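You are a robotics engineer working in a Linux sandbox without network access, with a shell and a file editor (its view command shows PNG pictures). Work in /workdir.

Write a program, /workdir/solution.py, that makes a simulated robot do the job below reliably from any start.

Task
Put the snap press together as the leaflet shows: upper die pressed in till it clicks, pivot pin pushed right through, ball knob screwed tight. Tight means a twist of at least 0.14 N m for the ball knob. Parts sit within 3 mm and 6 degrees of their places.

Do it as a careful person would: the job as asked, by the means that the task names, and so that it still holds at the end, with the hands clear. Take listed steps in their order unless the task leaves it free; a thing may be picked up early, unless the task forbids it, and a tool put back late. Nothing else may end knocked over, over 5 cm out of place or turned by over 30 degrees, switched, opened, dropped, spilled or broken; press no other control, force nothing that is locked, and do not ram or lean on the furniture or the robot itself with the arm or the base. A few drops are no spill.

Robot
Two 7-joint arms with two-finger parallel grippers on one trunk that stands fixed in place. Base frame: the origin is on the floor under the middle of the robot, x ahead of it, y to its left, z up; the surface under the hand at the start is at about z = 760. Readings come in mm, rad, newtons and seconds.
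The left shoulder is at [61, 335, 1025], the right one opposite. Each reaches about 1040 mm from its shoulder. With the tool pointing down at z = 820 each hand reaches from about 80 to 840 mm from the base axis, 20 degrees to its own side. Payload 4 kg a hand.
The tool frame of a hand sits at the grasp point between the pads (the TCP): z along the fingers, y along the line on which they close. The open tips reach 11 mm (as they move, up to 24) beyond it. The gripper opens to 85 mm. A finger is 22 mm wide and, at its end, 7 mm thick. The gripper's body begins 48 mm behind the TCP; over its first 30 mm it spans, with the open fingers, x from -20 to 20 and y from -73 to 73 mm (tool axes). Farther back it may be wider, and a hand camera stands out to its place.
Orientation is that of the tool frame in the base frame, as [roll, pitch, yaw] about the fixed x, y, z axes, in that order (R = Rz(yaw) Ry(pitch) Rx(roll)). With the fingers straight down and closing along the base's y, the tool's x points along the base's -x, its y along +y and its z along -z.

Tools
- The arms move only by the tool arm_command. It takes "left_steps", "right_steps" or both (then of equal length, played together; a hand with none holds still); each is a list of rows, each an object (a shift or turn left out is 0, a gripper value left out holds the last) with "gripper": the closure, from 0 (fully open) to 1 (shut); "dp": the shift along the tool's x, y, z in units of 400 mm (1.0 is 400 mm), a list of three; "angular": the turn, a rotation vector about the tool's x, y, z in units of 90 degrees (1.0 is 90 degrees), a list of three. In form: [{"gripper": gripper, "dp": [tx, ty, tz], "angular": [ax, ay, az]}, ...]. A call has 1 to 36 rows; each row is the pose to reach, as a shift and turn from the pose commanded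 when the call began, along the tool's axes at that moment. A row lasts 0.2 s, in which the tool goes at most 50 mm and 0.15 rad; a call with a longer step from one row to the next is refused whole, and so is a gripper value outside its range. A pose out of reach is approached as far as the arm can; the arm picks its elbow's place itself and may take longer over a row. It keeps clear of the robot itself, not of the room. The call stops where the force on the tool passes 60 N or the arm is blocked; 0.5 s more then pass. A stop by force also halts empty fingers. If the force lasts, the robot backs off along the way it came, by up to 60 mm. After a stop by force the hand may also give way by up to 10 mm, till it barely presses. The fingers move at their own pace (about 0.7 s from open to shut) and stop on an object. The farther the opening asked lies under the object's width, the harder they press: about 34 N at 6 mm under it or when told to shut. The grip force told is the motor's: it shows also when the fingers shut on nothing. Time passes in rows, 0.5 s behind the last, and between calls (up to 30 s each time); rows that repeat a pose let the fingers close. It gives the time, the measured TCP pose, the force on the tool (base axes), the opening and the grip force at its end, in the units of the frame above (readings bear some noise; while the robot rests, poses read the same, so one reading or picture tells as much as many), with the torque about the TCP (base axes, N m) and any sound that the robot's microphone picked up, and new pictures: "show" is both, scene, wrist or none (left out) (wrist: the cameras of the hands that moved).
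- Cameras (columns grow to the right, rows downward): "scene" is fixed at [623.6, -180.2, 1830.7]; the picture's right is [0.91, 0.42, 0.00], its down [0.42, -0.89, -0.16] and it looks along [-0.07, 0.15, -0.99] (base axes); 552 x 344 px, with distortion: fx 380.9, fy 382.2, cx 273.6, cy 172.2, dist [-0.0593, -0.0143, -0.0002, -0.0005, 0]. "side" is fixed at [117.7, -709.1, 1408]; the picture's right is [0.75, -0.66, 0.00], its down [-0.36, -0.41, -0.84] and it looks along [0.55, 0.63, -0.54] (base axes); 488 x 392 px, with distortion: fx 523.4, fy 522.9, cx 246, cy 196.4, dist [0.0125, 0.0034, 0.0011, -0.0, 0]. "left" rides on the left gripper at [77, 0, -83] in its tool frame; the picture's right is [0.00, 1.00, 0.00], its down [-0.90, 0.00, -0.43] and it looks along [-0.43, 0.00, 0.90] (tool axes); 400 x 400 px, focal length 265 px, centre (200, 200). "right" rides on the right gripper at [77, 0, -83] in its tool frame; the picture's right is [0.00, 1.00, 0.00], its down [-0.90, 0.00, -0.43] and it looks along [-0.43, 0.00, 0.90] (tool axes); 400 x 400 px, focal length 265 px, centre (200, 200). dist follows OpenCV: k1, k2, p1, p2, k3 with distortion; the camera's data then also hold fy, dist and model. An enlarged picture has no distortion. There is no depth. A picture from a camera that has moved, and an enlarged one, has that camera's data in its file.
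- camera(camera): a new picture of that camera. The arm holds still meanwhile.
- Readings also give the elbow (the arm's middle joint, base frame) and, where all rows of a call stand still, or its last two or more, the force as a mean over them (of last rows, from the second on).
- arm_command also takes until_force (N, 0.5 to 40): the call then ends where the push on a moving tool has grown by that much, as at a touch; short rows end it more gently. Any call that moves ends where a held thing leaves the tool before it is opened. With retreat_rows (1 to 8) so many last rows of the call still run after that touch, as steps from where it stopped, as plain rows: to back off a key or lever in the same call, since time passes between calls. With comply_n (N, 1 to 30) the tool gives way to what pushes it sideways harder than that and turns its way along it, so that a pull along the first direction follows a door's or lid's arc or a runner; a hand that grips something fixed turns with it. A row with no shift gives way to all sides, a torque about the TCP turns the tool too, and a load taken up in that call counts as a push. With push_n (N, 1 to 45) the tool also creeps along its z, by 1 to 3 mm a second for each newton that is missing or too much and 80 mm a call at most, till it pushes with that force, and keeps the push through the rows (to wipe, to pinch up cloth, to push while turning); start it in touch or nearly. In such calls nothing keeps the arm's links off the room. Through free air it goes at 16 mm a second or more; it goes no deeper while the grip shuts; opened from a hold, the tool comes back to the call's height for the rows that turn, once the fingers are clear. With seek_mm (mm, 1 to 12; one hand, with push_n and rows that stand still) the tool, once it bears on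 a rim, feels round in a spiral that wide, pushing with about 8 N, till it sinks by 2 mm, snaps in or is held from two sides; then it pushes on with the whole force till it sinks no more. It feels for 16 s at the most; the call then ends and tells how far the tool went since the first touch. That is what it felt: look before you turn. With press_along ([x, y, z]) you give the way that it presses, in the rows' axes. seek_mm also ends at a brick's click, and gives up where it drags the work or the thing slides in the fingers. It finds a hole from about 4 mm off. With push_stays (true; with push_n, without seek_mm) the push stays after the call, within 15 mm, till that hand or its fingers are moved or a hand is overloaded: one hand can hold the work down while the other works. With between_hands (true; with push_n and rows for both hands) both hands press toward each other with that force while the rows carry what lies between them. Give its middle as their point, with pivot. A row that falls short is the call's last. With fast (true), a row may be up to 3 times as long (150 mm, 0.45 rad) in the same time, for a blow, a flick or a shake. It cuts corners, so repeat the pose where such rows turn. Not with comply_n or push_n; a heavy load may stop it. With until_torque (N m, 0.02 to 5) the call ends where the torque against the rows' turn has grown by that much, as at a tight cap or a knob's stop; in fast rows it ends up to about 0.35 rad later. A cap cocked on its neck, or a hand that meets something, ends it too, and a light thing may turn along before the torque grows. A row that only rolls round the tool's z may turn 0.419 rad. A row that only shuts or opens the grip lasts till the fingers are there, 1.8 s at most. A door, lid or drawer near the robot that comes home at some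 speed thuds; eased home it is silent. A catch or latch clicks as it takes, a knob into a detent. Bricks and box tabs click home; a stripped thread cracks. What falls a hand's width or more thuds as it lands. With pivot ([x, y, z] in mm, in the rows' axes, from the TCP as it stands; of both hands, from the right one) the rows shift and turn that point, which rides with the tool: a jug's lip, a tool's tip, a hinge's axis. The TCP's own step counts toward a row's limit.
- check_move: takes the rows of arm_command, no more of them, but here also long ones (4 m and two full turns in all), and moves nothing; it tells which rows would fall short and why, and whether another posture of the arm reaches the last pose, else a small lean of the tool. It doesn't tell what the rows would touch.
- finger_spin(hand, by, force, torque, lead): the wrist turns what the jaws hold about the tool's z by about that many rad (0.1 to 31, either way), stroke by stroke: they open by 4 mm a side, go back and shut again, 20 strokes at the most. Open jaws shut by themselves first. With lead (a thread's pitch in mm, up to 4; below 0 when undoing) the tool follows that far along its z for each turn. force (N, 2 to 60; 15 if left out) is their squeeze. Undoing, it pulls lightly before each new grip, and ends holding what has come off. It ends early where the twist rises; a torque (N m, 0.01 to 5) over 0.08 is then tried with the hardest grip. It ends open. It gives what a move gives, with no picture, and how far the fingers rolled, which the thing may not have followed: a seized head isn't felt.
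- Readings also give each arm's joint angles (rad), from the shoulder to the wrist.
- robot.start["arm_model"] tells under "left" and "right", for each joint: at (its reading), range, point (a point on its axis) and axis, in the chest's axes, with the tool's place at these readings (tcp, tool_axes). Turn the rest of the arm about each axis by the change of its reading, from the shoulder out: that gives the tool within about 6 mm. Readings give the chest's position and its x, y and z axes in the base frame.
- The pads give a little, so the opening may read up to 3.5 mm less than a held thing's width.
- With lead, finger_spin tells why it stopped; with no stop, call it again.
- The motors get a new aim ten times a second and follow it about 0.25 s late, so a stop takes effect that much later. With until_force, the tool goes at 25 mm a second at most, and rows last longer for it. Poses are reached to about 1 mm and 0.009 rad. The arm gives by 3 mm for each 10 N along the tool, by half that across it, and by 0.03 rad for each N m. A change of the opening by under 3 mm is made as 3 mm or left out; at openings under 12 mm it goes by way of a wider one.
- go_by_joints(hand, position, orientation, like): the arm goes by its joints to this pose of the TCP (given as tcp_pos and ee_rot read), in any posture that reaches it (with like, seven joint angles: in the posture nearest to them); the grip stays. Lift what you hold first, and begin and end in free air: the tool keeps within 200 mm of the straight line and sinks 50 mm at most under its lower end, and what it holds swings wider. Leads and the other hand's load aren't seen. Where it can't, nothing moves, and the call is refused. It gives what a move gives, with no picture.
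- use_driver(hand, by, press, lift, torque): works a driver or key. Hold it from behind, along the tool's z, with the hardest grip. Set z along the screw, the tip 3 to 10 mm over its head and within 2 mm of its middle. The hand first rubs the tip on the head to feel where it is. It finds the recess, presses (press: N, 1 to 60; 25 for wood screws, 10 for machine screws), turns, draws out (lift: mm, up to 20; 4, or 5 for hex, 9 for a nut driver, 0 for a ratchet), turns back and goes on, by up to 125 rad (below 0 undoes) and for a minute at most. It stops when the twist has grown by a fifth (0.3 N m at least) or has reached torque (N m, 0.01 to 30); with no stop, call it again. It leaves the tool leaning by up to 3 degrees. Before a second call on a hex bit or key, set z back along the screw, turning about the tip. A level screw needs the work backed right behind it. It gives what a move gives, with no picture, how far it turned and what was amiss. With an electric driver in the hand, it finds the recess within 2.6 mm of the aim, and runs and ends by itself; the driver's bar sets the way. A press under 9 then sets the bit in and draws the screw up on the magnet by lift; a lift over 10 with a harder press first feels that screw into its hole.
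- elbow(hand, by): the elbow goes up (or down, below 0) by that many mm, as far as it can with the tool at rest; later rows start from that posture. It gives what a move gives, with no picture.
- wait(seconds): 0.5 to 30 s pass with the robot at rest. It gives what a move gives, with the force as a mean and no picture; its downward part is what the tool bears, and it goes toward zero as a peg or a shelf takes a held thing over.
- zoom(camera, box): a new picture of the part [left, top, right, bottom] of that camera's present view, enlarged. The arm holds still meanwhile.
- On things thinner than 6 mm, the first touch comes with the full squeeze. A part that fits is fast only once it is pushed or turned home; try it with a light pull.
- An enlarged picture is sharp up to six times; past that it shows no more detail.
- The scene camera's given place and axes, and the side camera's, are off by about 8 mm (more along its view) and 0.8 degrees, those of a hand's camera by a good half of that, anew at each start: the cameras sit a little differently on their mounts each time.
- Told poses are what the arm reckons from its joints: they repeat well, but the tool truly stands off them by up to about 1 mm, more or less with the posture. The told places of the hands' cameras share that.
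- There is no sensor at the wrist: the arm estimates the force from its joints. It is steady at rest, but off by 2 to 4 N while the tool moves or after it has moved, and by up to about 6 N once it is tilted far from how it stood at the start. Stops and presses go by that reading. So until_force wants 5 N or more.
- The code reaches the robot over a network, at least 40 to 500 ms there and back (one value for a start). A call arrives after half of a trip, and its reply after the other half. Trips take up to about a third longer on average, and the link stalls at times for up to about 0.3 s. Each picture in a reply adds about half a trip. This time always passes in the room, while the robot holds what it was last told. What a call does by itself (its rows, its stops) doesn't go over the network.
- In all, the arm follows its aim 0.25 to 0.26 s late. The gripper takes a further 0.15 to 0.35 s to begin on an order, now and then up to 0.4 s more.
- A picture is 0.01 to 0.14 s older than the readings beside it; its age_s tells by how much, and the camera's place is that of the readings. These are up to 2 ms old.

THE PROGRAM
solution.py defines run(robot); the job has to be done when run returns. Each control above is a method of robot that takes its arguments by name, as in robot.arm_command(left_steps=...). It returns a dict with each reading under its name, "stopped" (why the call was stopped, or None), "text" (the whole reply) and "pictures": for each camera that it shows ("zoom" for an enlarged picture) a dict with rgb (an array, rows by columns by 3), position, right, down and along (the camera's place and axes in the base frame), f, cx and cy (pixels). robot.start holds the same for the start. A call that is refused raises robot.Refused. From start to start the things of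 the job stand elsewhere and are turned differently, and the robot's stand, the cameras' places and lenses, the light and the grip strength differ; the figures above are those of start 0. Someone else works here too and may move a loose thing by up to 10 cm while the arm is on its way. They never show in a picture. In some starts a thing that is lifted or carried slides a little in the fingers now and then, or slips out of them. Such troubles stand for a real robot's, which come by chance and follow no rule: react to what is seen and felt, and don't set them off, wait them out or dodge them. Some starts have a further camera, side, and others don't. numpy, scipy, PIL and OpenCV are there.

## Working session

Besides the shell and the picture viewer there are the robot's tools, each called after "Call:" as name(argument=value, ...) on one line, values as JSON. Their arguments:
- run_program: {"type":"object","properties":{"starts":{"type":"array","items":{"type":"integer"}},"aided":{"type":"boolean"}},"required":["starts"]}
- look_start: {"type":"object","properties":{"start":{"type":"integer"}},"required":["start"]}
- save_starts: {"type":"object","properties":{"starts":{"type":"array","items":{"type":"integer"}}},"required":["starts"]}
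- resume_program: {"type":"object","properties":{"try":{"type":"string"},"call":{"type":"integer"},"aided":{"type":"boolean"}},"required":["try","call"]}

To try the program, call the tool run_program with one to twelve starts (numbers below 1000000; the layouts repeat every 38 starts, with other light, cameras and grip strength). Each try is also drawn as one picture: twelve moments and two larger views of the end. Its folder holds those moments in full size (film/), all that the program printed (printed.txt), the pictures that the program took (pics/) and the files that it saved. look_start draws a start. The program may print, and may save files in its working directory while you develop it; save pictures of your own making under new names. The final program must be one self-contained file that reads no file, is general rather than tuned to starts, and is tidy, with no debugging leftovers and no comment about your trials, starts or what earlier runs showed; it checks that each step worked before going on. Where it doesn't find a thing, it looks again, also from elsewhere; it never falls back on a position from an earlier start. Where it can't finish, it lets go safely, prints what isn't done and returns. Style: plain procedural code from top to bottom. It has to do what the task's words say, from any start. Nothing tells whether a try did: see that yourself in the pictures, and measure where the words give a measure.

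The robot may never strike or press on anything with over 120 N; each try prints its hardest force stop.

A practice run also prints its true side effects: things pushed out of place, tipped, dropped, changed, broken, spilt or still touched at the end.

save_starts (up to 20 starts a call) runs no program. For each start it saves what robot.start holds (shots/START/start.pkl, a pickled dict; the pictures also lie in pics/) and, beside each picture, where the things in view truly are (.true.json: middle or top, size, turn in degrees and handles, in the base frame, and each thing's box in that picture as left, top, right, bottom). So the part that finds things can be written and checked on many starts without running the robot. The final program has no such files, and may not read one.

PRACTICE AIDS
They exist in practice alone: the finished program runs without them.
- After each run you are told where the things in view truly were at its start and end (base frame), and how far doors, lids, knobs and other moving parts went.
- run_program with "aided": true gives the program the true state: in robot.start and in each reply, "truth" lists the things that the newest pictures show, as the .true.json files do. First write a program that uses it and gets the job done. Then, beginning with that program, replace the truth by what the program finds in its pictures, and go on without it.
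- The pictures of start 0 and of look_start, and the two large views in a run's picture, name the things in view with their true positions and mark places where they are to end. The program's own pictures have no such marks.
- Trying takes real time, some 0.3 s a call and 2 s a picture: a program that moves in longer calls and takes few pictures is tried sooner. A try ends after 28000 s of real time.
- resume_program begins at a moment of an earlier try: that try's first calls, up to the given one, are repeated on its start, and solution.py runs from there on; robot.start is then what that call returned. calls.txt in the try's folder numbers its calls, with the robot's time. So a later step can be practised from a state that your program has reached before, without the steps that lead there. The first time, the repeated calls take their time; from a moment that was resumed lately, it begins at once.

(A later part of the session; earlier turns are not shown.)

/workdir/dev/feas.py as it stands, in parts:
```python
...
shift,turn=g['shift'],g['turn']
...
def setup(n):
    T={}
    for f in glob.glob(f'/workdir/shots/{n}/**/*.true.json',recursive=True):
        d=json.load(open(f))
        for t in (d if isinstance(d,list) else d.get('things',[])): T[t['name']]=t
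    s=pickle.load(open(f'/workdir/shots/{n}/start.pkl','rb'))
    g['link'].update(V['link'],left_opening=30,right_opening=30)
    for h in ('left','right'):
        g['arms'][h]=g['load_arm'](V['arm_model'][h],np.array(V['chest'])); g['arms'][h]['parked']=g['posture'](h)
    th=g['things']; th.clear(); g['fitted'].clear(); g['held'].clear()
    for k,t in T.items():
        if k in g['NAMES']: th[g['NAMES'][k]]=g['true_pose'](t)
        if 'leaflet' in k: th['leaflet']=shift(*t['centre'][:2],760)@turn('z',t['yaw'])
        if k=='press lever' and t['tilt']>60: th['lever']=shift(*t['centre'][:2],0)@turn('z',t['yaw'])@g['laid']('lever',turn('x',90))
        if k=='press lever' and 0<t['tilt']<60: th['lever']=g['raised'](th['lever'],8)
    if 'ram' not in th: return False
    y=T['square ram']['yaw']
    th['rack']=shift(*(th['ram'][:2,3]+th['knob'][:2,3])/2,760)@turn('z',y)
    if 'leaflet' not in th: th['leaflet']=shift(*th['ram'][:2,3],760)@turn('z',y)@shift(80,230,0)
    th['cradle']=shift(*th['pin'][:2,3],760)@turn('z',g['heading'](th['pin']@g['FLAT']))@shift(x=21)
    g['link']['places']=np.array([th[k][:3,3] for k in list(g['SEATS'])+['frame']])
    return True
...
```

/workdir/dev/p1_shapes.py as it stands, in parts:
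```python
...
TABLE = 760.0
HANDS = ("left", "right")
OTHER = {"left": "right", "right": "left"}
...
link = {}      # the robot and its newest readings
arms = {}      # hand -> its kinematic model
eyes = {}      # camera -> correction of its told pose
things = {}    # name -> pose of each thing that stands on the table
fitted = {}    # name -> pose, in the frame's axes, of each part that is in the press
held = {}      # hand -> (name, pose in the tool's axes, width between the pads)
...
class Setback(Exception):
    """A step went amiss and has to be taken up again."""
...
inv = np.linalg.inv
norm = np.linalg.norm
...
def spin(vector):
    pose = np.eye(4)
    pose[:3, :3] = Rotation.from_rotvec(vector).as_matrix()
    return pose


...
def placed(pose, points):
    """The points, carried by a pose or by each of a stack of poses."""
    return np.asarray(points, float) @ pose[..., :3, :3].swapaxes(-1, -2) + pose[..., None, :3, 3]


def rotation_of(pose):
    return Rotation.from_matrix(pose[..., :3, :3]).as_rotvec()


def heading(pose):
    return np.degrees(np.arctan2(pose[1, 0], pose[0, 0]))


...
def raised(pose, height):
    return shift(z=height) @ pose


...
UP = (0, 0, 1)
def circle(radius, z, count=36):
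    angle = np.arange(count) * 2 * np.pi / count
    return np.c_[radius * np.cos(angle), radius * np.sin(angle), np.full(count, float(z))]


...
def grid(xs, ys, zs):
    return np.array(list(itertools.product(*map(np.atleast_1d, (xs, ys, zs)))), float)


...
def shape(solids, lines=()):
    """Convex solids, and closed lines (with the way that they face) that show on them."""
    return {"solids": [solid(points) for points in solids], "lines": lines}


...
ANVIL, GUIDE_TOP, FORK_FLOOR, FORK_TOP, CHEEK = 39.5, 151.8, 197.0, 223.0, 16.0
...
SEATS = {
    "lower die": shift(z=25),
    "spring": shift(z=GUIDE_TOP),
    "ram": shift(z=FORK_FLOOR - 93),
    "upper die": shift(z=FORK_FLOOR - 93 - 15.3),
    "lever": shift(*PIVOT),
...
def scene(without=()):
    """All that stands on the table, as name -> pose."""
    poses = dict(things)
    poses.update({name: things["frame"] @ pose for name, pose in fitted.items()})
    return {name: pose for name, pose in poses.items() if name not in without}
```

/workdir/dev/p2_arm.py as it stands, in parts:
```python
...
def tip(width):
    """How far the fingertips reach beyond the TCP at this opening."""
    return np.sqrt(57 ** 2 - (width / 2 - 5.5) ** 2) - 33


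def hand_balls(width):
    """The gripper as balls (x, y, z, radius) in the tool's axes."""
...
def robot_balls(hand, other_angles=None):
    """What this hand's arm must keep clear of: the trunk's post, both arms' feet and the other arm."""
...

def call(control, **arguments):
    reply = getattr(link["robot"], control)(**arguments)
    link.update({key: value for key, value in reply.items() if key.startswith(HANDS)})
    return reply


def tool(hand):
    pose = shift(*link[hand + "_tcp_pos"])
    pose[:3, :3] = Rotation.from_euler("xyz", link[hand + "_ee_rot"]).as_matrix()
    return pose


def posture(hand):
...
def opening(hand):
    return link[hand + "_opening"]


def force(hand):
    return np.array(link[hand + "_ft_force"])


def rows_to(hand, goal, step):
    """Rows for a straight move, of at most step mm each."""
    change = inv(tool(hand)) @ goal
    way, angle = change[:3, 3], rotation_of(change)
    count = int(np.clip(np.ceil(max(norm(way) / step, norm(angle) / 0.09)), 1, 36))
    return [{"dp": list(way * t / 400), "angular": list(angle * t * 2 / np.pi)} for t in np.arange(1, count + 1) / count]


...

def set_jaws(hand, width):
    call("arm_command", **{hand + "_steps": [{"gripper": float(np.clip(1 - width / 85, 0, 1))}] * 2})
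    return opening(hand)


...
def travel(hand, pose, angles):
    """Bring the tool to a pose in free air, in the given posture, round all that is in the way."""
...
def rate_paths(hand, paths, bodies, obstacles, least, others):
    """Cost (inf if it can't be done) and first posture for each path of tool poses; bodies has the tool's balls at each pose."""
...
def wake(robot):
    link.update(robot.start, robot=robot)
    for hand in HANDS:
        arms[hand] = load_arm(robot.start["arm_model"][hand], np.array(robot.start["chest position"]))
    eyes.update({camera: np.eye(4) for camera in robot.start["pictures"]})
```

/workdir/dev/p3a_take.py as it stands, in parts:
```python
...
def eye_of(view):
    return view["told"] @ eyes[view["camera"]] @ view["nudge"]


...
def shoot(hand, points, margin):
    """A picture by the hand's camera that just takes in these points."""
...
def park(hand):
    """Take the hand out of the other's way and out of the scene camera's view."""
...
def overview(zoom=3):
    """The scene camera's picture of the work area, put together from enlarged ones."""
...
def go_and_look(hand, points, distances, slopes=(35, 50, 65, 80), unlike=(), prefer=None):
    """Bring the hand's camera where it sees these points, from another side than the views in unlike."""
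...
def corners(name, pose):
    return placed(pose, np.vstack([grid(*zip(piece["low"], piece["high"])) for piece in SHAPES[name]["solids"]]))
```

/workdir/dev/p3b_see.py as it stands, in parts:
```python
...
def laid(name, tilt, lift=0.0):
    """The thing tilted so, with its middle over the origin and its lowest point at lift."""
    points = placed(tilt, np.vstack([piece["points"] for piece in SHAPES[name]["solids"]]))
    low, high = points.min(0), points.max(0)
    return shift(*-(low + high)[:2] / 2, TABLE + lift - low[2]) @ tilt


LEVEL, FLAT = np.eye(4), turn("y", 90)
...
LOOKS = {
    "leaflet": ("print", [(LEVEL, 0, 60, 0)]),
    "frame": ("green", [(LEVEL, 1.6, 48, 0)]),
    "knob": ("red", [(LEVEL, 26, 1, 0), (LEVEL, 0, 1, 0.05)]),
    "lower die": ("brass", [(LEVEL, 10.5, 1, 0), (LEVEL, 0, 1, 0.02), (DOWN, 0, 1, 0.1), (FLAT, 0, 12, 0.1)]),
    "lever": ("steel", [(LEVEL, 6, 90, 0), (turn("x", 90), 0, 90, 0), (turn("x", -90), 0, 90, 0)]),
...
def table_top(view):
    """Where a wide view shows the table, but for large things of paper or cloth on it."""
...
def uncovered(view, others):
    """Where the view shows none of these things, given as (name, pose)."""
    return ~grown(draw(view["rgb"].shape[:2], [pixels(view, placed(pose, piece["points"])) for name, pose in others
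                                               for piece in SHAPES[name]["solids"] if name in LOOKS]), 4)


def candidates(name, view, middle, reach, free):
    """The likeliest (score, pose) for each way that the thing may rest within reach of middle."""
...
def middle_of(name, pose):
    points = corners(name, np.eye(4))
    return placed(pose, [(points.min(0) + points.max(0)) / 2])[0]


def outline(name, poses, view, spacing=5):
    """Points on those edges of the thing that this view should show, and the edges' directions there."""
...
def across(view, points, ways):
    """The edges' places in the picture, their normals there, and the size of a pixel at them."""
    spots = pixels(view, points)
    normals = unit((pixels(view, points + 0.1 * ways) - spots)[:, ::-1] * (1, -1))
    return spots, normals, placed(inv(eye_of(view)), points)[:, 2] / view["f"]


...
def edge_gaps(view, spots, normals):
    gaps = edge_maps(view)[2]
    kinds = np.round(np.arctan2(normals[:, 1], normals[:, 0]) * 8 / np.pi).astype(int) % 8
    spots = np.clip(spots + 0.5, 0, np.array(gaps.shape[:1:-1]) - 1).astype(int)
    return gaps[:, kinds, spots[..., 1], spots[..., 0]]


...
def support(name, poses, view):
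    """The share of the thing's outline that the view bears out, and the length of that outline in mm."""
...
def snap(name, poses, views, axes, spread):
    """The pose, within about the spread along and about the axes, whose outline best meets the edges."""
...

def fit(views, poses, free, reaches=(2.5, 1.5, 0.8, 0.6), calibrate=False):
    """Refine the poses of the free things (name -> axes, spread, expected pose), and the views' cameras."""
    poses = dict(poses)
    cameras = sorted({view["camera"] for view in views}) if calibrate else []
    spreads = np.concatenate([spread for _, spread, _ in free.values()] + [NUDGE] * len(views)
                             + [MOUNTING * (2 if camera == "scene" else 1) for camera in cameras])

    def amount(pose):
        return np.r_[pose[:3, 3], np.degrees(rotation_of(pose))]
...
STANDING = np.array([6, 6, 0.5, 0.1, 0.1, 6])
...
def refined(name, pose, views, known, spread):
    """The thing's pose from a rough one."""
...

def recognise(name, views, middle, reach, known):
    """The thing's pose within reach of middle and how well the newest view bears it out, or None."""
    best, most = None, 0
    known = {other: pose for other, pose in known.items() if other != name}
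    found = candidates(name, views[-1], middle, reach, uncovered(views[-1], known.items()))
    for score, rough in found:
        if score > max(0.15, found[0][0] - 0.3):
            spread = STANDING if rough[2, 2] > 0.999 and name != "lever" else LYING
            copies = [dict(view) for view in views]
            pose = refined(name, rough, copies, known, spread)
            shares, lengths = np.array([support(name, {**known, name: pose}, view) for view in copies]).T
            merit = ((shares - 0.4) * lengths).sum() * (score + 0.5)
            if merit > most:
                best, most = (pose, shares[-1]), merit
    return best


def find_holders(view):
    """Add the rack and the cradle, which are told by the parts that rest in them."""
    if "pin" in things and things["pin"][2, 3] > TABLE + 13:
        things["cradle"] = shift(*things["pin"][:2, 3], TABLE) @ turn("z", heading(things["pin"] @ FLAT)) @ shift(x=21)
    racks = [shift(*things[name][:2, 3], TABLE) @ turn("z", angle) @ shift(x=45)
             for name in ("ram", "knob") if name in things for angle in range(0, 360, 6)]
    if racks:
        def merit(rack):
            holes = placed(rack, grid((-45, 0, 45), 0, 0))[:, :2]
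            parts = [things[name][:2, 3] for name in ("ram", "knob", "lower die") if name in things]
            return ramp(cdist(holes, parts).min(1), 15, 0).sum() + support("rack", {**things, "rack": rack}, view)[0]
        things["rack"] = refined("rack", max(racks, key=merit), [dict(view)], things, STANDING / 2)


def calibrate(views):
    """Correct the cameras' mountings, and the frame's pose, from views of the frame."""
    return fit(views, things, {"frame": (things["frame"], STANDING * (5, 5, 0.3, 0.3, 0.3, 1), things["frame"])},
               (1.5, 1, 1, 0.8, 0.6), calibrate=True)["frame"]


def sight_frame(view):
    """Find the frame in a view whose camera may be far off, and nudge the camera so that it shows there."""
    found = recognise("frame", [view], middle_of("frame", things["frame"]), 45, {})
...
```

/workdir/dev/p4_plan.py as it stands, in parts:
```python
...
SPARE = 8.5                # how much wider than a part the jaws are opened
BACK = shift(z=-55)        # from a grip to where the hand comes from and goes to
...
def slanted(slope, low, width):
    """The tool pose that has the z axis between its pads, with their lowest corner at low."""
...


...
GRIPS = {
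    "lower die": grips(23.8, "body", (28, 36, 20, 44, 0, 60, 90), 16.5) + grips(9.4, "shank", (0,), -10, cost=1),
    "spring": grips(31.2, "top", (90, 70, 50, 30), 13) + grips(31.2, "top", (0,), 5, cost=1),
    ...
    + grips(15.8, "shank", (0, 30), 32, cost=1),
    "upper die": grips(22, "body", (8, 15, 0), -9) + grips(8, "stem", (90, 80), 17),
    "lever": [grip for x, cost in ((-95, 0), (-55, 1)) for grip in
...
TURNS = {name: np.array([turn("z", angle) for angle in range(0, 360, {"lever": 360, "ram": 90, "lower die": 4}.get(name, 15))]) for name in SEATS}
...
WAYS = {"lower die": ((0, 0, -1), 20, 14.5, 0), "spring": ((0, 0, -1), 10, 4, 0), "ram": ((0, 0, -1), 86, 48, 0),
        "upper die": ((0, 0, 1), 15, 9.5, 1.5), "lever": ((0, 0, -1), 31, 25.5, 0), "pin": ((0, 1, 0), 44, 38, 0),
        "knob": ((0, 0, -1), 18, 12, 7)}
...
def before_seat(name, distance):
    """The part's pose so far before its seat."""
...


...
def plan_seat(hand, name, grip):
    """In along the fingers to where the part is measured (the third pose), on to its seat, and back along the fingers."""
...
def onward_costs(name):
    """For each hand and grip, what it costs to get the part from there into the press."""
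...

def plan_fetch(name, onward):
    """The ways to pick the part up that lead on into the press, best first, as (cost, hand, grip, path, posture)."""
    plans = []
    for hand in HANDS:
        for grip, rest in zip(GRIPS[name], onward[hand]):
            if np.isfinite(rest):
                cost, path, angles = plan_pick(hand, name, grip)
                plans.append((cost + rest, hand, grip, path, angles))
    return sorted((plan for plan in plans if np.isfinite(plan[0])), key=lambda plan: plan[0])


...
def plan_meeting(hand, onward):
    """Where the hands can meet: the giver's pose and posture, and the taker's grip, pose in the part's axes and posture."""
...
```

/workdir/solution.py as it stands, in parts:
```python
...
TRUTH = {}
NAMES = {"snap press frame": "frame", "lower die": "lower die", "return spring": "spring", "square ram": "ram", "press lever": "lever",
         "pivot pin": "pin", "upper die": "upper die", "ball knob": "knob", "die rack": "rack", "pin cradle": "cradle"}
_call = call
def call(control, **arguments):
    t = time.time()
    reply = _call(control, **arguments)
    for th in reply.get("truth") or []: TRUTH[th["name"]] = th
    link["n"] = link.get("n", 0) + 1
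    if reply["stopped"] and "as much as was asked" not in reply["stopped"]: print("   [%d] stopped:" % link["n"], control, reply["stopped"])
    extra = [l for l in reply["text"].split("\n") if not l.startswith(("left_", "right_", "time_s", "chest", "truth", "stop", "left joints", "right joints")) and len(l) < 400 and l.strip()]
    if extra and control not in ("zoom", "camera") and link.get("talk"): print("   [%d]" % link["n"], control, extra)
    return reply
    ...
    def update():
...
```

```bash
cd /workdir && python3 - <<'E'
p='dev/p2_arm.py'; s=open(p).read()
s=s.replace('''def call(control, **arguments):
    reply = getattr(link["robot"], control)(**arguments)
    link.update({key: value for key, value in reply.items() if key.startswith(HANDS)})
    return reply
''','''def call(control, **arguments):
    """Use a control of the robot; note its readings and sounds, and whether a hand has lost its part."""
    reply = getattr(link["robot"], control)(**arguments)
    link.update({key: value for key, value in reply.items() if key.startswith(HANDS)})
    link["heard"] += "".join(line for line in reply["text"].splitlines() if line.startswith("heard"))
    for hand, (name, carried, width) in list(held.items()):
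        if opening(hand) < max(width - 5, 3):
            del held[hand]
            things[name] = shift(*middle_of(name, tool(hand) @ carried)[:2]) @ laid(name, LEVEL)
            raise Setback(f"the {name} slipped out of the fingers")
    return reply
''')
a=s.index('def rows_to('); b=s.index('def set_jaws(')
s=s[:a]+'''def follow(hand, changes, **options):
    """Move the tool through poses given in its own axes, one in each row."""
    rows = [{"dp": list(change[:3, 3] / 400), "angular": list(rotation_of(change) * 2 / np.pi)} for change in changes]
    return call("arm_command", **{hand + "_steps": rows}, **options)


def glide(hand, goal, step, **options):
    """Move the tool straight to the goal, by about step mm a row."""
    change = inv(tool(hand)) @ goal
    way, angle = change[:3, 3], rotation_of(change)
    count = int(np.clip(np.ceil(max(norm(way) / step, norm(angle) / min(0.09, step / 100))), 1, 36))
    return follow(hand, [shift(*way * t) @ spin(angle * t) for t in np.arange(1, count + 1) / count], **options)


def short_of(hand, goal):
    return norm(tool(hand)[:3, 3] - goal[:3, 3])


def settle(hand, goal, within=2.0):
    """Move straight to the goal through free air, and correct till the tool is there."""
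    for _ in range(5):
        if glide(hand, goal, 10)["stopped"]:
            raise Setback(f"the {hand} arm was stopped on its way")
        if short_of(hand, goal) < within and norm(rotation_of(inv(goal) @ tool(hand))) < within / 50:
            return
    if short_of(hand, goal) > within + 3:
        raise Setback(f"the {hand} arm fell short")


def ease(hand, goal, step, limit=8):
    """Move straight to the goal till something resists; gives how far short of it the tool is."""
    for _ in range(4):
        before = short_of(hand, goal)
        if not glide(hand, goal, step, until_force=limit)["stopped"] or not 1.5 < short_of(hand, goal) < before - 3:
            break
    return short_of(hand, goal)


'''+s[b:]
s=s.replace("link.update(robot.start, robot=robot)",'link.update(robot.start, robot=robot, heard="")')
open(p,'w').write(s)
p='dev/p3b_see.py'; s=open(p).read()
s=s.replace('''             for name in ("ram", "knob") if name in things for angle in range(0, 360, 6)]''','''             for name, height in (("ram", 6), ("knob", 26)) if name in things and abs(things[name][2, 3] - TABLE - height) < 3
             for angle in range(0, 360, 6)]''')
open(p,'w').write(s)
E
cat > dev/p3c_find.py <<'E'


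# ---------------------------------------------------------------- finding and measuring the parts

FIRM = np.array([1.5, 1.5, 0.3, 0.1, 0.1, 0.4])
GRIPPED = np.array([3, 0.8, 3, 2, 7, 2])
SEATED = np.array([2, 2, 2, 1.5, 1.5, 1.5])


def spot(name, view, ruled_out=()):
    """The thing's likeliest pose in a wide view, or None."""
    if "top" not in view:
        view["top"] = table_top(view)
    free = uncovered(view, [*scene([name]).items(), *((name, pose) for pose in ruled_out)]) & (view["top"] | (name == "leaflet"))
    rough = candidates(name, view, np.array([650, 0]), 450, free)[0][1]
    found = recognise(name, [view], middle_of(name, rough), 60 if name in ("leaflet", "frame") else 15, scene())
    return found and found[0]


def survey(view, names):
    """Place these things, and their holders, by the scene camera's view."""
    for name in names:
        things.pop(name, None)
    for name in names:
        if (pose := spot(name, view)) is not None:
            things[name] = pose
    find_holders(view)


def loose_parts():
    return [name for name in LOOKS if name in SEATS and name not in fitted and name not in [part[0] for part in held.values()]]


def look(points, margin, views=(), distances=(220, 290), slopes=(40, 55, 70, 85), hands=HANDS):
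    """A view of the points from another side than the given views, by a hand that can get there, or None."""
    for hand in sorted(hands, key=lambda hand: norm(arms[hand]["shoulder"] - points.mean(0))):
        if len(hands) > 1:
            park(OTHER[hand])
        if go_and_look(hand, points, distances, slopes, views):
            return shoot(hand, points, margin)
    return None


def sweep():
    """Views of the whole work area by the hands' cameras."""
    for y, x in itertools.product((0, -300, 300), (440, 720)):
        if view := look(grid((x - 20, x + 20), (y - 20, y + 20), TABLE), 190, (), (430, 500), (62, 75, 88)):
            yield view


def get_bearings():
    """Find the frame and all round it, and use the frame to correct the cameras' told places."""
    for hand in HANDS:
        park(hand)
    whole = overview()
    survey(whole, list(LOOKS))
    if "frame" not in things or support("frame", things, whole)[0] < 0.45:
        things.pop("frame", None)
        for view in sweep():
            if (pose := spot("frame", view)) is not None and support("frame", {"frame": pose}, view)[0] > 0.45:
                things["frame"] = pose
                break
        else:
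            raise Setback("the frame was not found")
    sights = [whole] if sight_frame(whole) else []
    for hand in HANDS:
        tried, good = [], []
        while len(good) < 3 and len(tried) < 6:
            tried.append(look(corners("frame", things["frame"])[::5], 5, list(filter(None, tried)), (300, 380), (35, 50, 65, 80), [hand]))
            if tried[-1] and sight_frame(tried[-1]):
                good.append(tried[-1])
        sights += good
        park(hand)
    things["frame"] = calibrate(sights)
    survey(whole, ["leaflet"] + loose_parts())
    link["places"] = np.array([middle_of(name, things[name]) for name in things if name != "leaflet"])


def examine(name, pose):
    """Look for the part near this pose from two sides; if it is there, note its pose and those of its neighbours."""
    views = []
    for margin, reach in ((55, 45), (45, 12)):
        views += filter(None, [look(corners(name, pose), margin, views)])
        found = views and recognise(name, views, middle_of(name, pose), reach, scene())
        if not found or found[1] < 0.42:
            return False
        pose = found[0]
    things[name] = pose
    for other in loose_parts():
        if other in things and other not in (name, "lever") and norm(things[other][:2, 3] - pose[:2, 3]) < 60:
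            things[other] = refined(other, things[other], views, scene([other]), STANDING / 3)
    return True


def locate(name):
    """Find the part: where it was last seen, else by the scene camera, else by the hands' cameras."""
    if name in things and examine(name, things[name]):
        return
    for hand in HANDS:
        park(hand)
    whole, ruled_out = overview(), []
    survey(whole, loose_parts())
    things.pop(name, None)
    for view in itertools.chain([whole] * 3, sweep()):
        if (pose := spot(name, view, ruled_out)) is not None:
            if examine(name, pose):
                return
            ruled_out.append(pose)
    raise Setback(f"the {name} was not found")


def borne_out(name, poses, views):
    """The share of the thing's outline that the views bear out together."""
    shares, lengths = np.array([support(name, poses, view) for view in views]).T
    return shares @ lengths / (lengths.sum() + 5)


def measure(name, expected, axes, spread, views):
    """The pose of a part near the press, found together with the frame's, or None if it isn't about there."""
    poses = {**scene(), name: expected}
    free = {"frame": (things["frame"], FIRM, things["frame"])}
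    if name == "knob" and "lever" in fitted:
        free["lever"] = poses["lever"], FIRM * (0.3, 0.3, 1, 3, 3, 4), poses["lever"]
    poses = fit(views, poses, free, (2.5, 1.5))
    if borne_out("frame", poses, views) < 0.5:
        poses["frame"] = snap("frame", poses, views, things["frame"], STANDING * 0.6)
    for part in (1, 0.4):
        poses[name] = snap(name, poses, views, axes, spread * part)
    poses = fit(views, poses, {**free, name: (axes, spread, expected)}, (1.5, 1, 0.7, 0.5))
    if borne_out(name, poses, views) < 0.42:
        return None
    things["frame"] = poses["frame"]
    if "lever" in free:
        fitted["lever"] = inv(poses["frame"]) @ poses["lever"]
    return poses[name]


def measure_held(hand, views):
    """Correct the held part's pose in the hand by these views; gives whether they show it."""
    name, carried, width = held[hand]
    for wider in (1, 3):
        pose = measure(name, tool(hand) @ carried, tool(hand) @ shift(z=tip(width) - 7), GRIPPED * wider, views)
        if pose is not None:
            held[hand] = name, inv(tool(hand)) @ pose, width
            return True
    return False


def as_told(view, pose):
    """A pose found with this view, as the arm that took the view reckons it."""
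    return view["told"] @ eyes[view["camera"]] @ inv(eye_of(view)) @ pose
E
cat > dev/p5_job.py <<'E'


# ---------------------------------------------------------------- handling the parts

def go(hand, pose, angles):
    if not travel(hand, pose, angles):
        raise Setback(f"the {hand} arm found no way")


def close_on(hand, name, width):
    """Shut the jaws; they must come to rest at the part's width."""
    if abs(set_jaws(hand, 0) - width) > 3.5:
        set_jaws(hand, width + SPARE)
        settle(hand, tool(hand) @ BACK)
        raise Setback(f"the fingers missed the {name}")


def reach_in(hand, name, goal):
    """Bring the open fingers along their own line round the part."""
    settle(hand, goal @ shift(z=-32), 0.5)
    if ease(hand, goal, 4, 10) > 2.5:
        settle(hand, tool(hand) @ BACK)
        raise Setback(f"the fingers met something on their way to the {name}")
    settle(hand, goal, 0.5)


def let_go(hand):
    name, _, width = held.pop(hand)
    set_jaws(hand, width + SPARE)
    settle(hand, tool(hand) @ BACK)


def fetch(name, onward):
    """Pick the part up in a grip that leads on into the press."""
    for _, hand, grip, path, angles in plan_fetch(name, onward)[:4]:
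        park(OTHER[hand])
        set_jaws(hand, grip["width"] + SPARE)
        if travel(hand, path[0], angles):
            break
    else:
        raise Setback(f"no hand can take the {name} where it is")
    view = shoot(hand, corners(name, things[name]), 20)
    pose = refined(name, things[name], [view], scene([name]), FIRM * (1, 1, 1, 1, 1, 2))
    if support(name, {**scene(), name: pose}, view)[0] < 0.4:
        raise Setback(f"the {name} is no longer where it was")
    pose = as_told(view, pose)
    path = pose @ inv(things[name]) @ path
    reach_in(hand, name, path[2])
    close_on(hand, name, grip["width"])
    del things[name]
    held[hand] = name, inv(path[2]) @ pose, grip["width"]
    glide(hand, path[3], 4)
    glide(hand, path[-1], 8)


def hand_over(hand, onward):
    """Pass the held part to the other hand."""
    other, name = OTHER[hand], held[hand][0]
    meeting = plan_meeting(hand, onward)
    if meeting is None:
        raise Setback(f"the hands can't bring the {name} to the press")
    give, give_angles, grip, take, take_angles = meeting
    go(hand, give, give_angles)
    set_jaws(other, grip["width"] + SPARE)
    go(other, tool(hand) @ held[hand][1] @ take @ BACK, take_angles)
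    views = [shoot(camera, corners(name, tool(hand) @ held[hand][1]), 15) for camera in (hand, other)]
    if not measure_held(hand, views):
        raise Setback(f"the {name} doesn't show in the hand as it should")
    pose = as_told(views[1], tool(hand) @ held[hand][1])
    reach_in(other, name, pose @ take)
    close_on(other, name, grip["width"])
    held[other] = name, inv(take), grip["width"]
    let_go(hand)


def bring(name, onward):
    """Carry the held part, by way of the other hand if need be, to just before its seat; gives the hand that has it."""
    for _ in range(4):
        hand = next(iter(held))
        park(OTHER[hand])
        cost, path, angles = plan_seat(hand, name, {"pose": inv(held[hand][1]), "width": held[hand][2], "cost": 0})
        if np.isfinite(cost):
            go(hand, path[0], angles)
            settle(hand, path[2])
            return hand
        hand_over(hand, onward)
    raise Setback(f"the hands can't bring the {name} to the press")


def line_up(hand, name):
    """Measure the held part against the press with both hands' cameras; gives whether that worked."""
    points = np.r_[corners(name, tool(hand) @ held[hand][1]), corners(name, before_seat(name, WAYS[name][2]))]
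    views = [shoot(hand, points, 22)]
    for _ in range(2):
        views += filter(None, [look(points, 22, views, (190, 260), (12, 25, 40, 60), [OTHER[hand]])])
    park(OTHER[hand])
    return measure_held(hand, views)


def aim(hand, distance, offset=(0, 0, 0)):
    """The tool's pose that has the held part so far before its seat, and off by an offset in the frame's axes."""
    name, carried, _ = held[hand]
    seat = shift(*things["frame"][:3, :3] @ offset) @ before_seat(name, distance)
    angle = heading(inv(seat) @ tool(hand) @ carried)
    if name in ("ram", "lever"):
        angle = 360 / len(TURNS[name]) * round(angle * len(TURNS[name]) / 360)
    return seat @ turn("z", angle) @ inv(carried)


def feel_in(hand, name, offset=(0, 0, 0)):
    """Ease the held part into its seat, trying round about if it meets the rim; gives whether it got there."""
    _, wait, rim, end = WAYS[name]
    settle(hand, aim(hand, wait, offset), 0.4)
    if ease(hand, aim(hand, rim + 2.5, offset), 3) > 2:
        return False
    for around in np.r_[np.zeros((1, 3)), circle(0.6 if name == "ram" else 1.2, 0, 6)] + offset:
        settle(hand, aim(hand, rim + 2.5, around), 0.25)
        if ease(hand, aim(hand, rim - 3.5, around), 1) < 1.8:
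            return ease(hand, aim(hand, end - 0.7, around), 2) < 2.5
    return False


def seat_lever(hand, name):
    """Lower the lever into the fork clear of the back stop, then slide it back."""
    if not feel_in(hand, name, np.array([-3.5, 0, 0])):
        return False
    settle(hand, aim(hand, 0.4, (-3.5, 0, 0)), 0.4)
    settle(hand, aim(hand, 0.3), 0.25)
    return True


def push_pin(hand, name):
    """Push the pin through in stages; the frame would give way if it missed a hole, so look after each."""
    settle(hand, aim(hand, WAYS[name][1]), 0.25)
    for distance in (40, 32, 22, 9, -0.5):
        if ease(hand, aim(hand, distance), 1.5) > 2:
            return False
        if distance < 40:
            view = shoot(hand, corners(name, before_seat(name, 0)), 30)
            if borne_out("frame", fit([view], {**scene(), name: tool(hand) @ held[hand][1]}, {}, (1.2, 0.8)), [view]) < 0.45:
                return False
    return True


def press(hand, way, newtons, **options):
    return follow(hand, [LEVEL] * 8, push_n=newtons, press_along=list(np.array(way, float) @ tool(hand)[:3, :3]), **options)


def snap_in(hand, name):
    """Hold the ram down with the other hand, and press the upper die up into it till it clicks."""
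    other = OTHER[hand]
    tops = np.array([things["frame"] @ shift(z=FORK_FLOOR + 3) @ turn("z", side) @ shift(x=-corner) @ slanted(slope, 0, 0) @ turn("z", flip)
                     for slope in (90, 70, 50, 35) for side in range(0, 360, 15) for flip in (0, 180)
                     for corner in [(6.5 * np.cos(np.radians(slope)) - 11 * np.sin(np.radians(slope))) * (slope < 90)]])
    paths = np.stack([raised(tops, 40), tops], 1)
    cost, angles = rate_paths(other, paths, [hand_balls(0)] * 2, scene(), 1.5, robot_balls(other))
    if np.isinf(cost.min()):
        return False
    set_jaws(other, 0)
    go(other, paths[cost.argmin(), 0], angles[cost.argmin()])
    settle(other, tops[cost.argmin()], 0.5)
    press(other, (0, 0, -1), 12, push_stays=True)
    link["heard"] = ""
    if feel_in(hand, name):
        for newtons in (8, 14, 20, 26, 32, 38, 43):
            if "snap" in link["heard"] or press(other, (0, 0, -1), min(newtons + 5, 45), push_stays=True)["stopped"]:
                break
            press(hand, UP, newtons)
        press(hand, UP, 2)
    settle(other, raised(tool(other), 45))
    return "snap" in link["heard"] and "pop" not in link["heard"]


def check(name, views=()):
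    """Measure where a part sits in the press; gives how far, in mm, any corner of it is from its place."""
    views, expected = list(views), things["frame"] @ fitted[name]
    for _ in range(2 - len(views)):
        views += filter(None, [look(corners(name, expected), 25, views, (190, 260), (12, 25, 40, 60))])
    pose = measure(name, expected, shift(*middle_of(name, expected)), SEATED, views) if views else None
    if pose is None:
        things[name] = things["frame"] @ fitted.pop(name)
        raise Setback(f"the {name} isn't in its place")
    fitted[name] = inv(things["frame"]) @ pose
    ends = corners(name, LEVEL) * ((1, 0, 0) if name == "lever" else UP)
    return norm(placed(pose, ends) - placed(before_seat(name, 0), ends), axis=1).max()


def put_in(name):
    """Find a part, bring it to the press and set it in."""
    if not held:
        locate(name)
    onward = onward_costs(name)
    if not held:
        fetch(name, onward)
    hand = bring(name, onward)
    step = {"upper die": snap_in, "lever": seat_lever, "pin": push_pin}.get(name, feel_in)
    for _ in range(3):
        if line_up(hand, name) and step(hand, name):
            break
        settle(hand, aim(hand, WAYS[name][1]))
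    else:
        settle(hand, tool(hand) @ BACK)
        raise Setback(f"the {name} didn't go in")
    fitted[name] = inv(things["frame"]) @ before_seat(name, WAYS[name][3] * (name == "knob"))
    let_go(hand)
    return check(name, [shoot(hand, corners(name, things["frame"] @ fitted[name]), 25)])


def run(robot):
    wake(robot)
    get_bearings()
    for name in SEATS:
        for _ in range(4):
            try:
                print(name, put_in(name))
                break
            except Setback as trouble:
                print(trouble)
        else:
            return
E
cat > dev/dbg.py <<'E'


# ---- development harness
import pickle, time, base64
np.set_printoptions(precision=2, suppress=True, linewidth=200)
NAMES = {"snap press frame": "frame", "lower die": "lower die", "return spring": "spring", "square ram": "ram", "press lever": "lever",
         "pivot pin": "pin", "upper die": "upper die", "ball knob": "knob", "die rack": "rack", "pin cradle": "cradle"}
TRUTH, T0, N, DEPTH, SHOT = {}, time.time(), [0], [0], [0]
def say(*a): print("[%d %ds]" % (N[0], time.time() - T0) + " " * DEPTH[0], *a, flush=True)
def wrap(name, after=None, before=None, nest=False):
    f = globals()[name]
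    def g(*a, **k):
        memo = before(*a, **k) if before else None
        DEPTH[0] += nest
        try: r = f(*a, **k)
        finally: DEPTH[0] -= nest
        if after: after(r, memo, *a, **k)
        return r
    globals()[name] = g
def rel(P): 
    Q = inv(things["frame"]) @ P; return "%s r%s" % (Q[:3, 3], np.degrees(rotation_of(Q)).round(1))
def dev(name, P):
    Q = inv(before_seat(name, 0)) @ P; z = before_seat(name, 0)[:3, :3].T @ P[:3, 2]
    return "d%s tilt%s yaw %.1f" % (Q[:3, 3], np.degrees(z[:2]).round(1), heading(Q))
def picture(tag, views, poses, names):
    ims = []
    for view in views:
        k = 600 / max(view["rgb"].shape[:2]); im = cv2.resize((255 * (view["rgb"] / 255.) ** 0.75).astype(np.uint8), None, fx=k, fy=k, interpolation=cv2.INTER_CUBIC)
        for name in names:
            if name not in poses: continue
            P, W = outline(name, poses, view)
            if len(P) == 0: continue
            s, nr, sz = across(view, P, W); ok = edge_gaps(view, s, nr)[0] < 1 + 0.4 / sz
            for p, o in zip((s + 0.5) * k - 0.5, ok): cv2.circle(im, (int(round(p[0])), int(round(p[1]))), 1, (0, 255, 255) if o else (255, 0, 255), -1)
        ims.append(cv2.copyMakeBorder(im, 0, 600 - im.shape[0], 0, 0, cv2.BORDER_CONSTANT))
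    SHOT[0] += 1; f = "v%02d_%s" % (SHOT[0], tag.replace(" ", ""))
    cv2.imwrite(f + ".jpg", np.hstack(ims)[..., ::-1])
    pickle.dump(dict(views=[{k: v for k, v in w.items() if k not in ("edges", "colours", "top")} for w in views], poses=poses, eyes=dict(eyes), things=dict(things), fitted=dict(fitted),
                     tools={h: tool(h) for h in HANDS}, held=dict(held), truth=dict(TRUTH)), open(f + ".pkl", "wb"))
    return f
class Spy:
    def __init__(s, robot): s.r = robot; s.start = robot.start; s.Refused = robot.Refused
    def __getattr__(s, control):
        def f(**k):
            try: r = getattr(s.r, control)(**k)
            except s.r.Refused as e:
                say("REFUSED", control, str(e)[:150]); raise
            N[0] += 1
            for th in r.get("truth") or []: TRUTH[NAMES.get(th["name"], th["name"])] = th
            if r["stopped"] and "as much as was asked" not in r["stopped"]: say("STOPPED", control, r["stopped"][:150])
            for l in r["text"].split("\n"):
                if l.startswith("heard") or "out of reach" in l: say("TEXT", l[:150])
            return r
        return f
def truth(name):
    t = TRUTH.get(name); return "" if not t else "truth %s y%s t%s" % (t["centre"], t["yaw"], t["tilt"])
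def _state(name): pickle.dump(dict(things=things, fitted=fitted, held=held, eyes=eyes, arms=arms, places=link["places"], scene={k: v for k, v in link["pictures"]["scene"].items() if k != "rgb"}), open("state_%d.pkl" % N[0], "wb")); say("=====", name)
def _ease(r, m, hand, goal, step, limit=8):
    if link.get("verbose") or r > 1.5: say("ease", hand[0], "went %.1f short %.2f" % (m - r, r), "F", things["frame"][:3, :3].T @ force(hand))
def _measure(r, m, name, expected, axes, spread, views):
    poses = {**scene(), name: expected if r is None else r}
    f = picture("m_" + name, views, poses, ["frame", name] + ["lever"] * (name == "knob"))
    say(f, "None" if r is None else "moved %s %s" % ((inv(axes) @ r @ inv(expected) @ axes)[:3, 3], np.degrees(rotation_of(inv(axes) @ r @ inv(expected) @ axes)).round(1)),
        "sup", np.array([support(name, poses, v)[0] for v in views]), np.array([support("frame", poses, v)[0] for v in views]), "frame moved", (inv(m) @ things["frame"])[:2, 3].round(1))
def _recognise(r, m, name, views, middle, reach, known):
    if views[-1]["camera"] != "scene" and name != "frame" and (len(views) > 1 or r is None or r[1] < 0.5):
        f = picture("r_" + name, views, {**known, **({name: r[0]} if r else {})}, [name])
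        say(f, None if r is None else "%s z%s sup %.2f" % (middle_of(name, r[0]).round(1), r[0][:3, 2], r[1]), truth(name))
def _survey(r, m, view, names):
    say(picture("survey", [view], scene(), list(scene())), " ".join("%s%s" % (n[:3], middle_of(n, things[n]).round().astype(int)) if n in things else n + ":NONE" for n in names))
def _plan(r, m, name, onward):
    if r: c, h, g, p, q = r[0]; say("plan", h, g["zone"], "slope %d" % np.degrees(np.arcsin(-p[2][2, 2])), "cost %.1f" % c, len(r))
wrap("put_in", before=_state, nest=True)
wrap("ease", _ease, lambda hand, goal, *a, **k: short_of(hand, goal))
wrap("measure", _measure, lambda *a: things["frame"])
wrap("recognise", _recognise)
wrap("survey", _survey)
wrap("plan_fetch", _plan)
wrap("calibrate", lambda r, m, views: say("calibrated", r[:3, 3], "%.1f" % heading(r), np.array([support("frame", {"frame": r}, v)[0] for v in views]), truth("frame")))
wrap("close_on", lambda r, m, hand, name, width: say("grip", hand, name, m, "->", opening(hand), force(hand)), lambda hand, *a: opening(hand))
wrap("check", lambda r, m, name, *a: say("check", name, "%.2f" % r, dev(name, things["frame"] @ fitted[name]), truth(name)))
wrap("press", lambda r, m, hand, way, n, **k: say("press", hand[0], n, "z %.1f" % tool(hand)[2, 3], [force(h)[2] for h in HANDS]))
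wrap("travel", lambda r, m, hand, *a: r or say("travel failed", hand))
_run = run
def run(robot):
    robot = Spy(robot)
    if "STATE" in globals():
        S = pickle.loads(base64.b64decode(STATE)); N[0] = CALL
        def wake(robot):
            link.update(robot.start, robot=robot, heard="", places=S["places"], pictures={"scene": S["scene"]}); link["verbose"] = 1
            for k in ("things", "fitted", "held", "eyes", "arms"): globals()[k].update(S[k])
            call("wait", seconds=0.5)
        globals().update(wake=wake, get_bearings=lambda: None)
    _run(robot)
E
cat > dev/b.sh <<'E'
#!/bin/bash
# b.sh            : development build;  b.sh RUN CALL : build that resumes from runs/RUN/state_CALL.pkl;  b.sh final
cd /workdir/dev; F="p1_shapes.py p2_arm.py p3a_take.py p3b_see.py p3c_find.py p4_plan.py p5_job.py"
if [ "$1" = final ]; then cat $F > ../solution.py; exit; fi
cat $F dbg.py > ../solution.py
if [ -n "$1" ]; then echo "STATE = '$(base64 -w0 ../runs/$1/state_$2.pkl)'; CALL = $2" >> ../solution.py; fi
if [ -n "$3" ]; then cat $3 >> ../solution.py; fi
python3 -m pyflakes ../solution.py 2>/dev/null; python3 -c "exec(open('../solution.py').read())"
E
chmod +x dev/b.sh; sed -i 's/    for name in SEATS:\n        for _ in range(4)/X/' dev/p5_job.py; python3 - <<'E'
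p='/workdir/dev/p5_job.py'; s=open(p).read()
s=s.replace("    for name in SEATS:\n        for _ in range(4):","    for name in [name for name in SEATS if name not in fitted]:\n        for _ in range(4):")
open(p,'w').write(s)
E
dev/b.sh
```

```text
(no output)
```

Call:
run_program(starts=[38], aided=true)

```text
start 38: the program ran to its end; ended at 1881 s after 1057 calls; force stops 0; side effects: none; picture: runs/025_start38/film.png
truly, at the start (base frame, mm): snap press frame middle [634.0, -166.0, 872.0], turned 126.0 degrees; lower die middle [656.0, 89.0, 775.0], turned 101.0 degrees; return spring middle [482.0, -17.0, 776.0], turned -118.0 degrees; square ram middle [718.0, 97.0, 812.0], turned -108.0 degrees; press lever middle [468.0, -221.0, 785.0], turned -88.0 degrees; pivot pin middle [651.0, -334.0, 778.0], turned -131.0 degrees; upper die middle [579.0, 84.0, 772.0], turned -133.0 degrees; ball knob middle [690.0, 11.0, 804.0], turned -108.0 degrees; lever rest middle [469.0, -238.0, 768.0], turned -88.0 degrees; pin cradle middle [657.0, -340.0, 769.0], turned -130.0 degrees
truly, at the end (base frame, mm): snap press frame middle [634.0, -166.0, 872.0], turned 126.0 degrees; lower die middle [652.0, -190.0, 801.0], turned -161.0 degrees; return spring middle [653.0, -191.0, 928.0], turned -97.0 degrees; square ram middle [652.0, -190.0, 910.0], turned -53.0 degrees; press lever middle [654.0, -191.0, 974.0], turned 127.0 degrees; pivot pin middle [608.0, -117.0, 968.0], turned 128.0 degrees; upper die middle [652.0, -190.0, 860.0], turned 10.0 degrees; ball knob middle [713.0, -269.0, 1005.0], turned -163.0 degrees; pin cradle middle [655.0, -342.0, 769.0], turned -132.0 degrees; snap press leaflet middle [910.0, -50.0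, 893.0], turned -108.0 degrees; lever rest middle [468.0, -238.0, 768.0], turned -89.0 degrees; die rack middle [704.0, 54.0, 779.0], turned -108.0 degrees
rame moved [-0.6 -0.4]
[751 1412s]  v29_m_pin moved [-0.07 -0.03  0.4 ] [-0.3  0.1  0.3] sup [0.96 0.84 0.86] [0.91 0.83 0.85] frame moved [-0.8  0.4]
the pin didn't go in
[761 1423s] ===== pin
[778 1450s]  v30_m_pin moved [ 0.12 -0.44 -0.75] [ 0.1  0.2 -0.4] sup [0.92 0.83 0.97] [0.87 0.81 0.78] frame moved [ 0.3 -0.4]
[799 1487s]  v31_m_pin moved [-0.32  0.52  0.08] [ 0.2  0.1 -0.2] sup [0.99 0.95 0.88] [0.88 0.6  0.85] frame moved [-0.6 -0.3]
[827 1527s]  v32_m_pin moved [ 1.51 -0.52 -0.52] [-0.8  1.   0. ] sup [0.81 0.91] [0.89 0.76] frame moved [-0.1 -0.1]
[827 1527s]  check pin 1.78 d[-1.08 -1.05  0.6 ] tilt[ 0.2 -1.3] yaw -0.1 truth [605.0, -120.0, 968.0] y126.0 t91
pin 1.7810095350841224
[827 1527s] ===== knob
[839 1544s]  v33_r_knob [689.9  10.2 804.6] z[-0. -0.  1.] sup 1.00 truth [690.0, 11.0, 804.0] y-108.0 t0
[839 1544s]  plan right 75 slope 74 cost 0.4 16
[863 1571s]  grip right knob 44.3 -> 35.3 [0.7 0.1 0.7]
[891 1631s]  v34_m_knob moved [-0.39  1.26 -0.46] [-0.4  1.1 -0.1] sup [0.8  0.97 0.96] [0.9 0.  0. ] frame moved [ 1.2 -1.3]
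[903 1651s]  ease r went 2.5 short 3.74 F [-1.09 -1.32  6.7 ]
[909 1667s]  ease r went 5.0 short 3.79 F [-2.05 -1.62  8.19]
[915 1683s]  ease r went 3.4 short 3.94 F [ 0.07 -1.42  6.2 ]
[921 1697s]  ease r went 1.5 short 4.01 F [ 1.05 -1.26  5.6 ]
[927 1713s]  ease r went 1.4 short 3.94 F [4.95 0.38 2.51]
[933 1727s]  ease r went 2.7 short 3.73 F [ 0.88 -0.64  5.2 ]
[939 1742s]  ease r went 2.8 short 3.70 F [0.72 0.33 6.2 ]
[966 1788s]  v35_m_knob moved [ 0.87 -0.02 -1.05] [ 0.   0.6 -0.1] sup [0.89 0.97 0.43] [0.91 0.   0.  ] frame moved [ 0.4 -0.4]
[978 1810s]  ease r went 1.0 short 4.19 F [-0.1   0.06  5.6 ]
[984 1825s]  ease r went 1.4 short 4.03 F [-1.92  0.26  4.6 ]
[990 1839s]  ease r went 2.0 short 4.18 F [0.18 1.46 5.6 ]
[996 1855s]  ease r went 2.5 short 3.91 F [0.01 1.58 6.6 ]
[1002 1869s]  ease r went 1.7 short 4.17 F [ 2.17 -0.22  3.81]
[1008 1883s]  ease r went 1.4 short 4.03 F [-0.48  1.07  6.4 ]
[1014 1898s]  ease r went 1.5 short 4.28 F [-2.92  1.1   6.39]
[1041 1945s]  v36_m_knob moved [-0.53  0.11  3.19] [-0.8  2.6 -0.3] sup [0.74 1.   0.93] [0.91 0.   0.  ] frame moved [-0.   0.2]
[1050 1958s]  ease r went 0.0 short 1.76 F [-0.9  -0.22  3.4 ]
[1057 1968s]  v37_m_knob moved [-1.08  1.28  0.92] [-0.2  0.3  0. ] sup [0.75 0.72] [0.91 0.  ] frame moved [0.4 0.2]
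[1057 1968s]  check knob 8.75 d[1.53 0.81 8.58] tilt[ 0.2 -0.4] yaw -0.1 truth [713.0, -269.0, 1005.0] y-163.0 t0
knob 8.749156167290009
```

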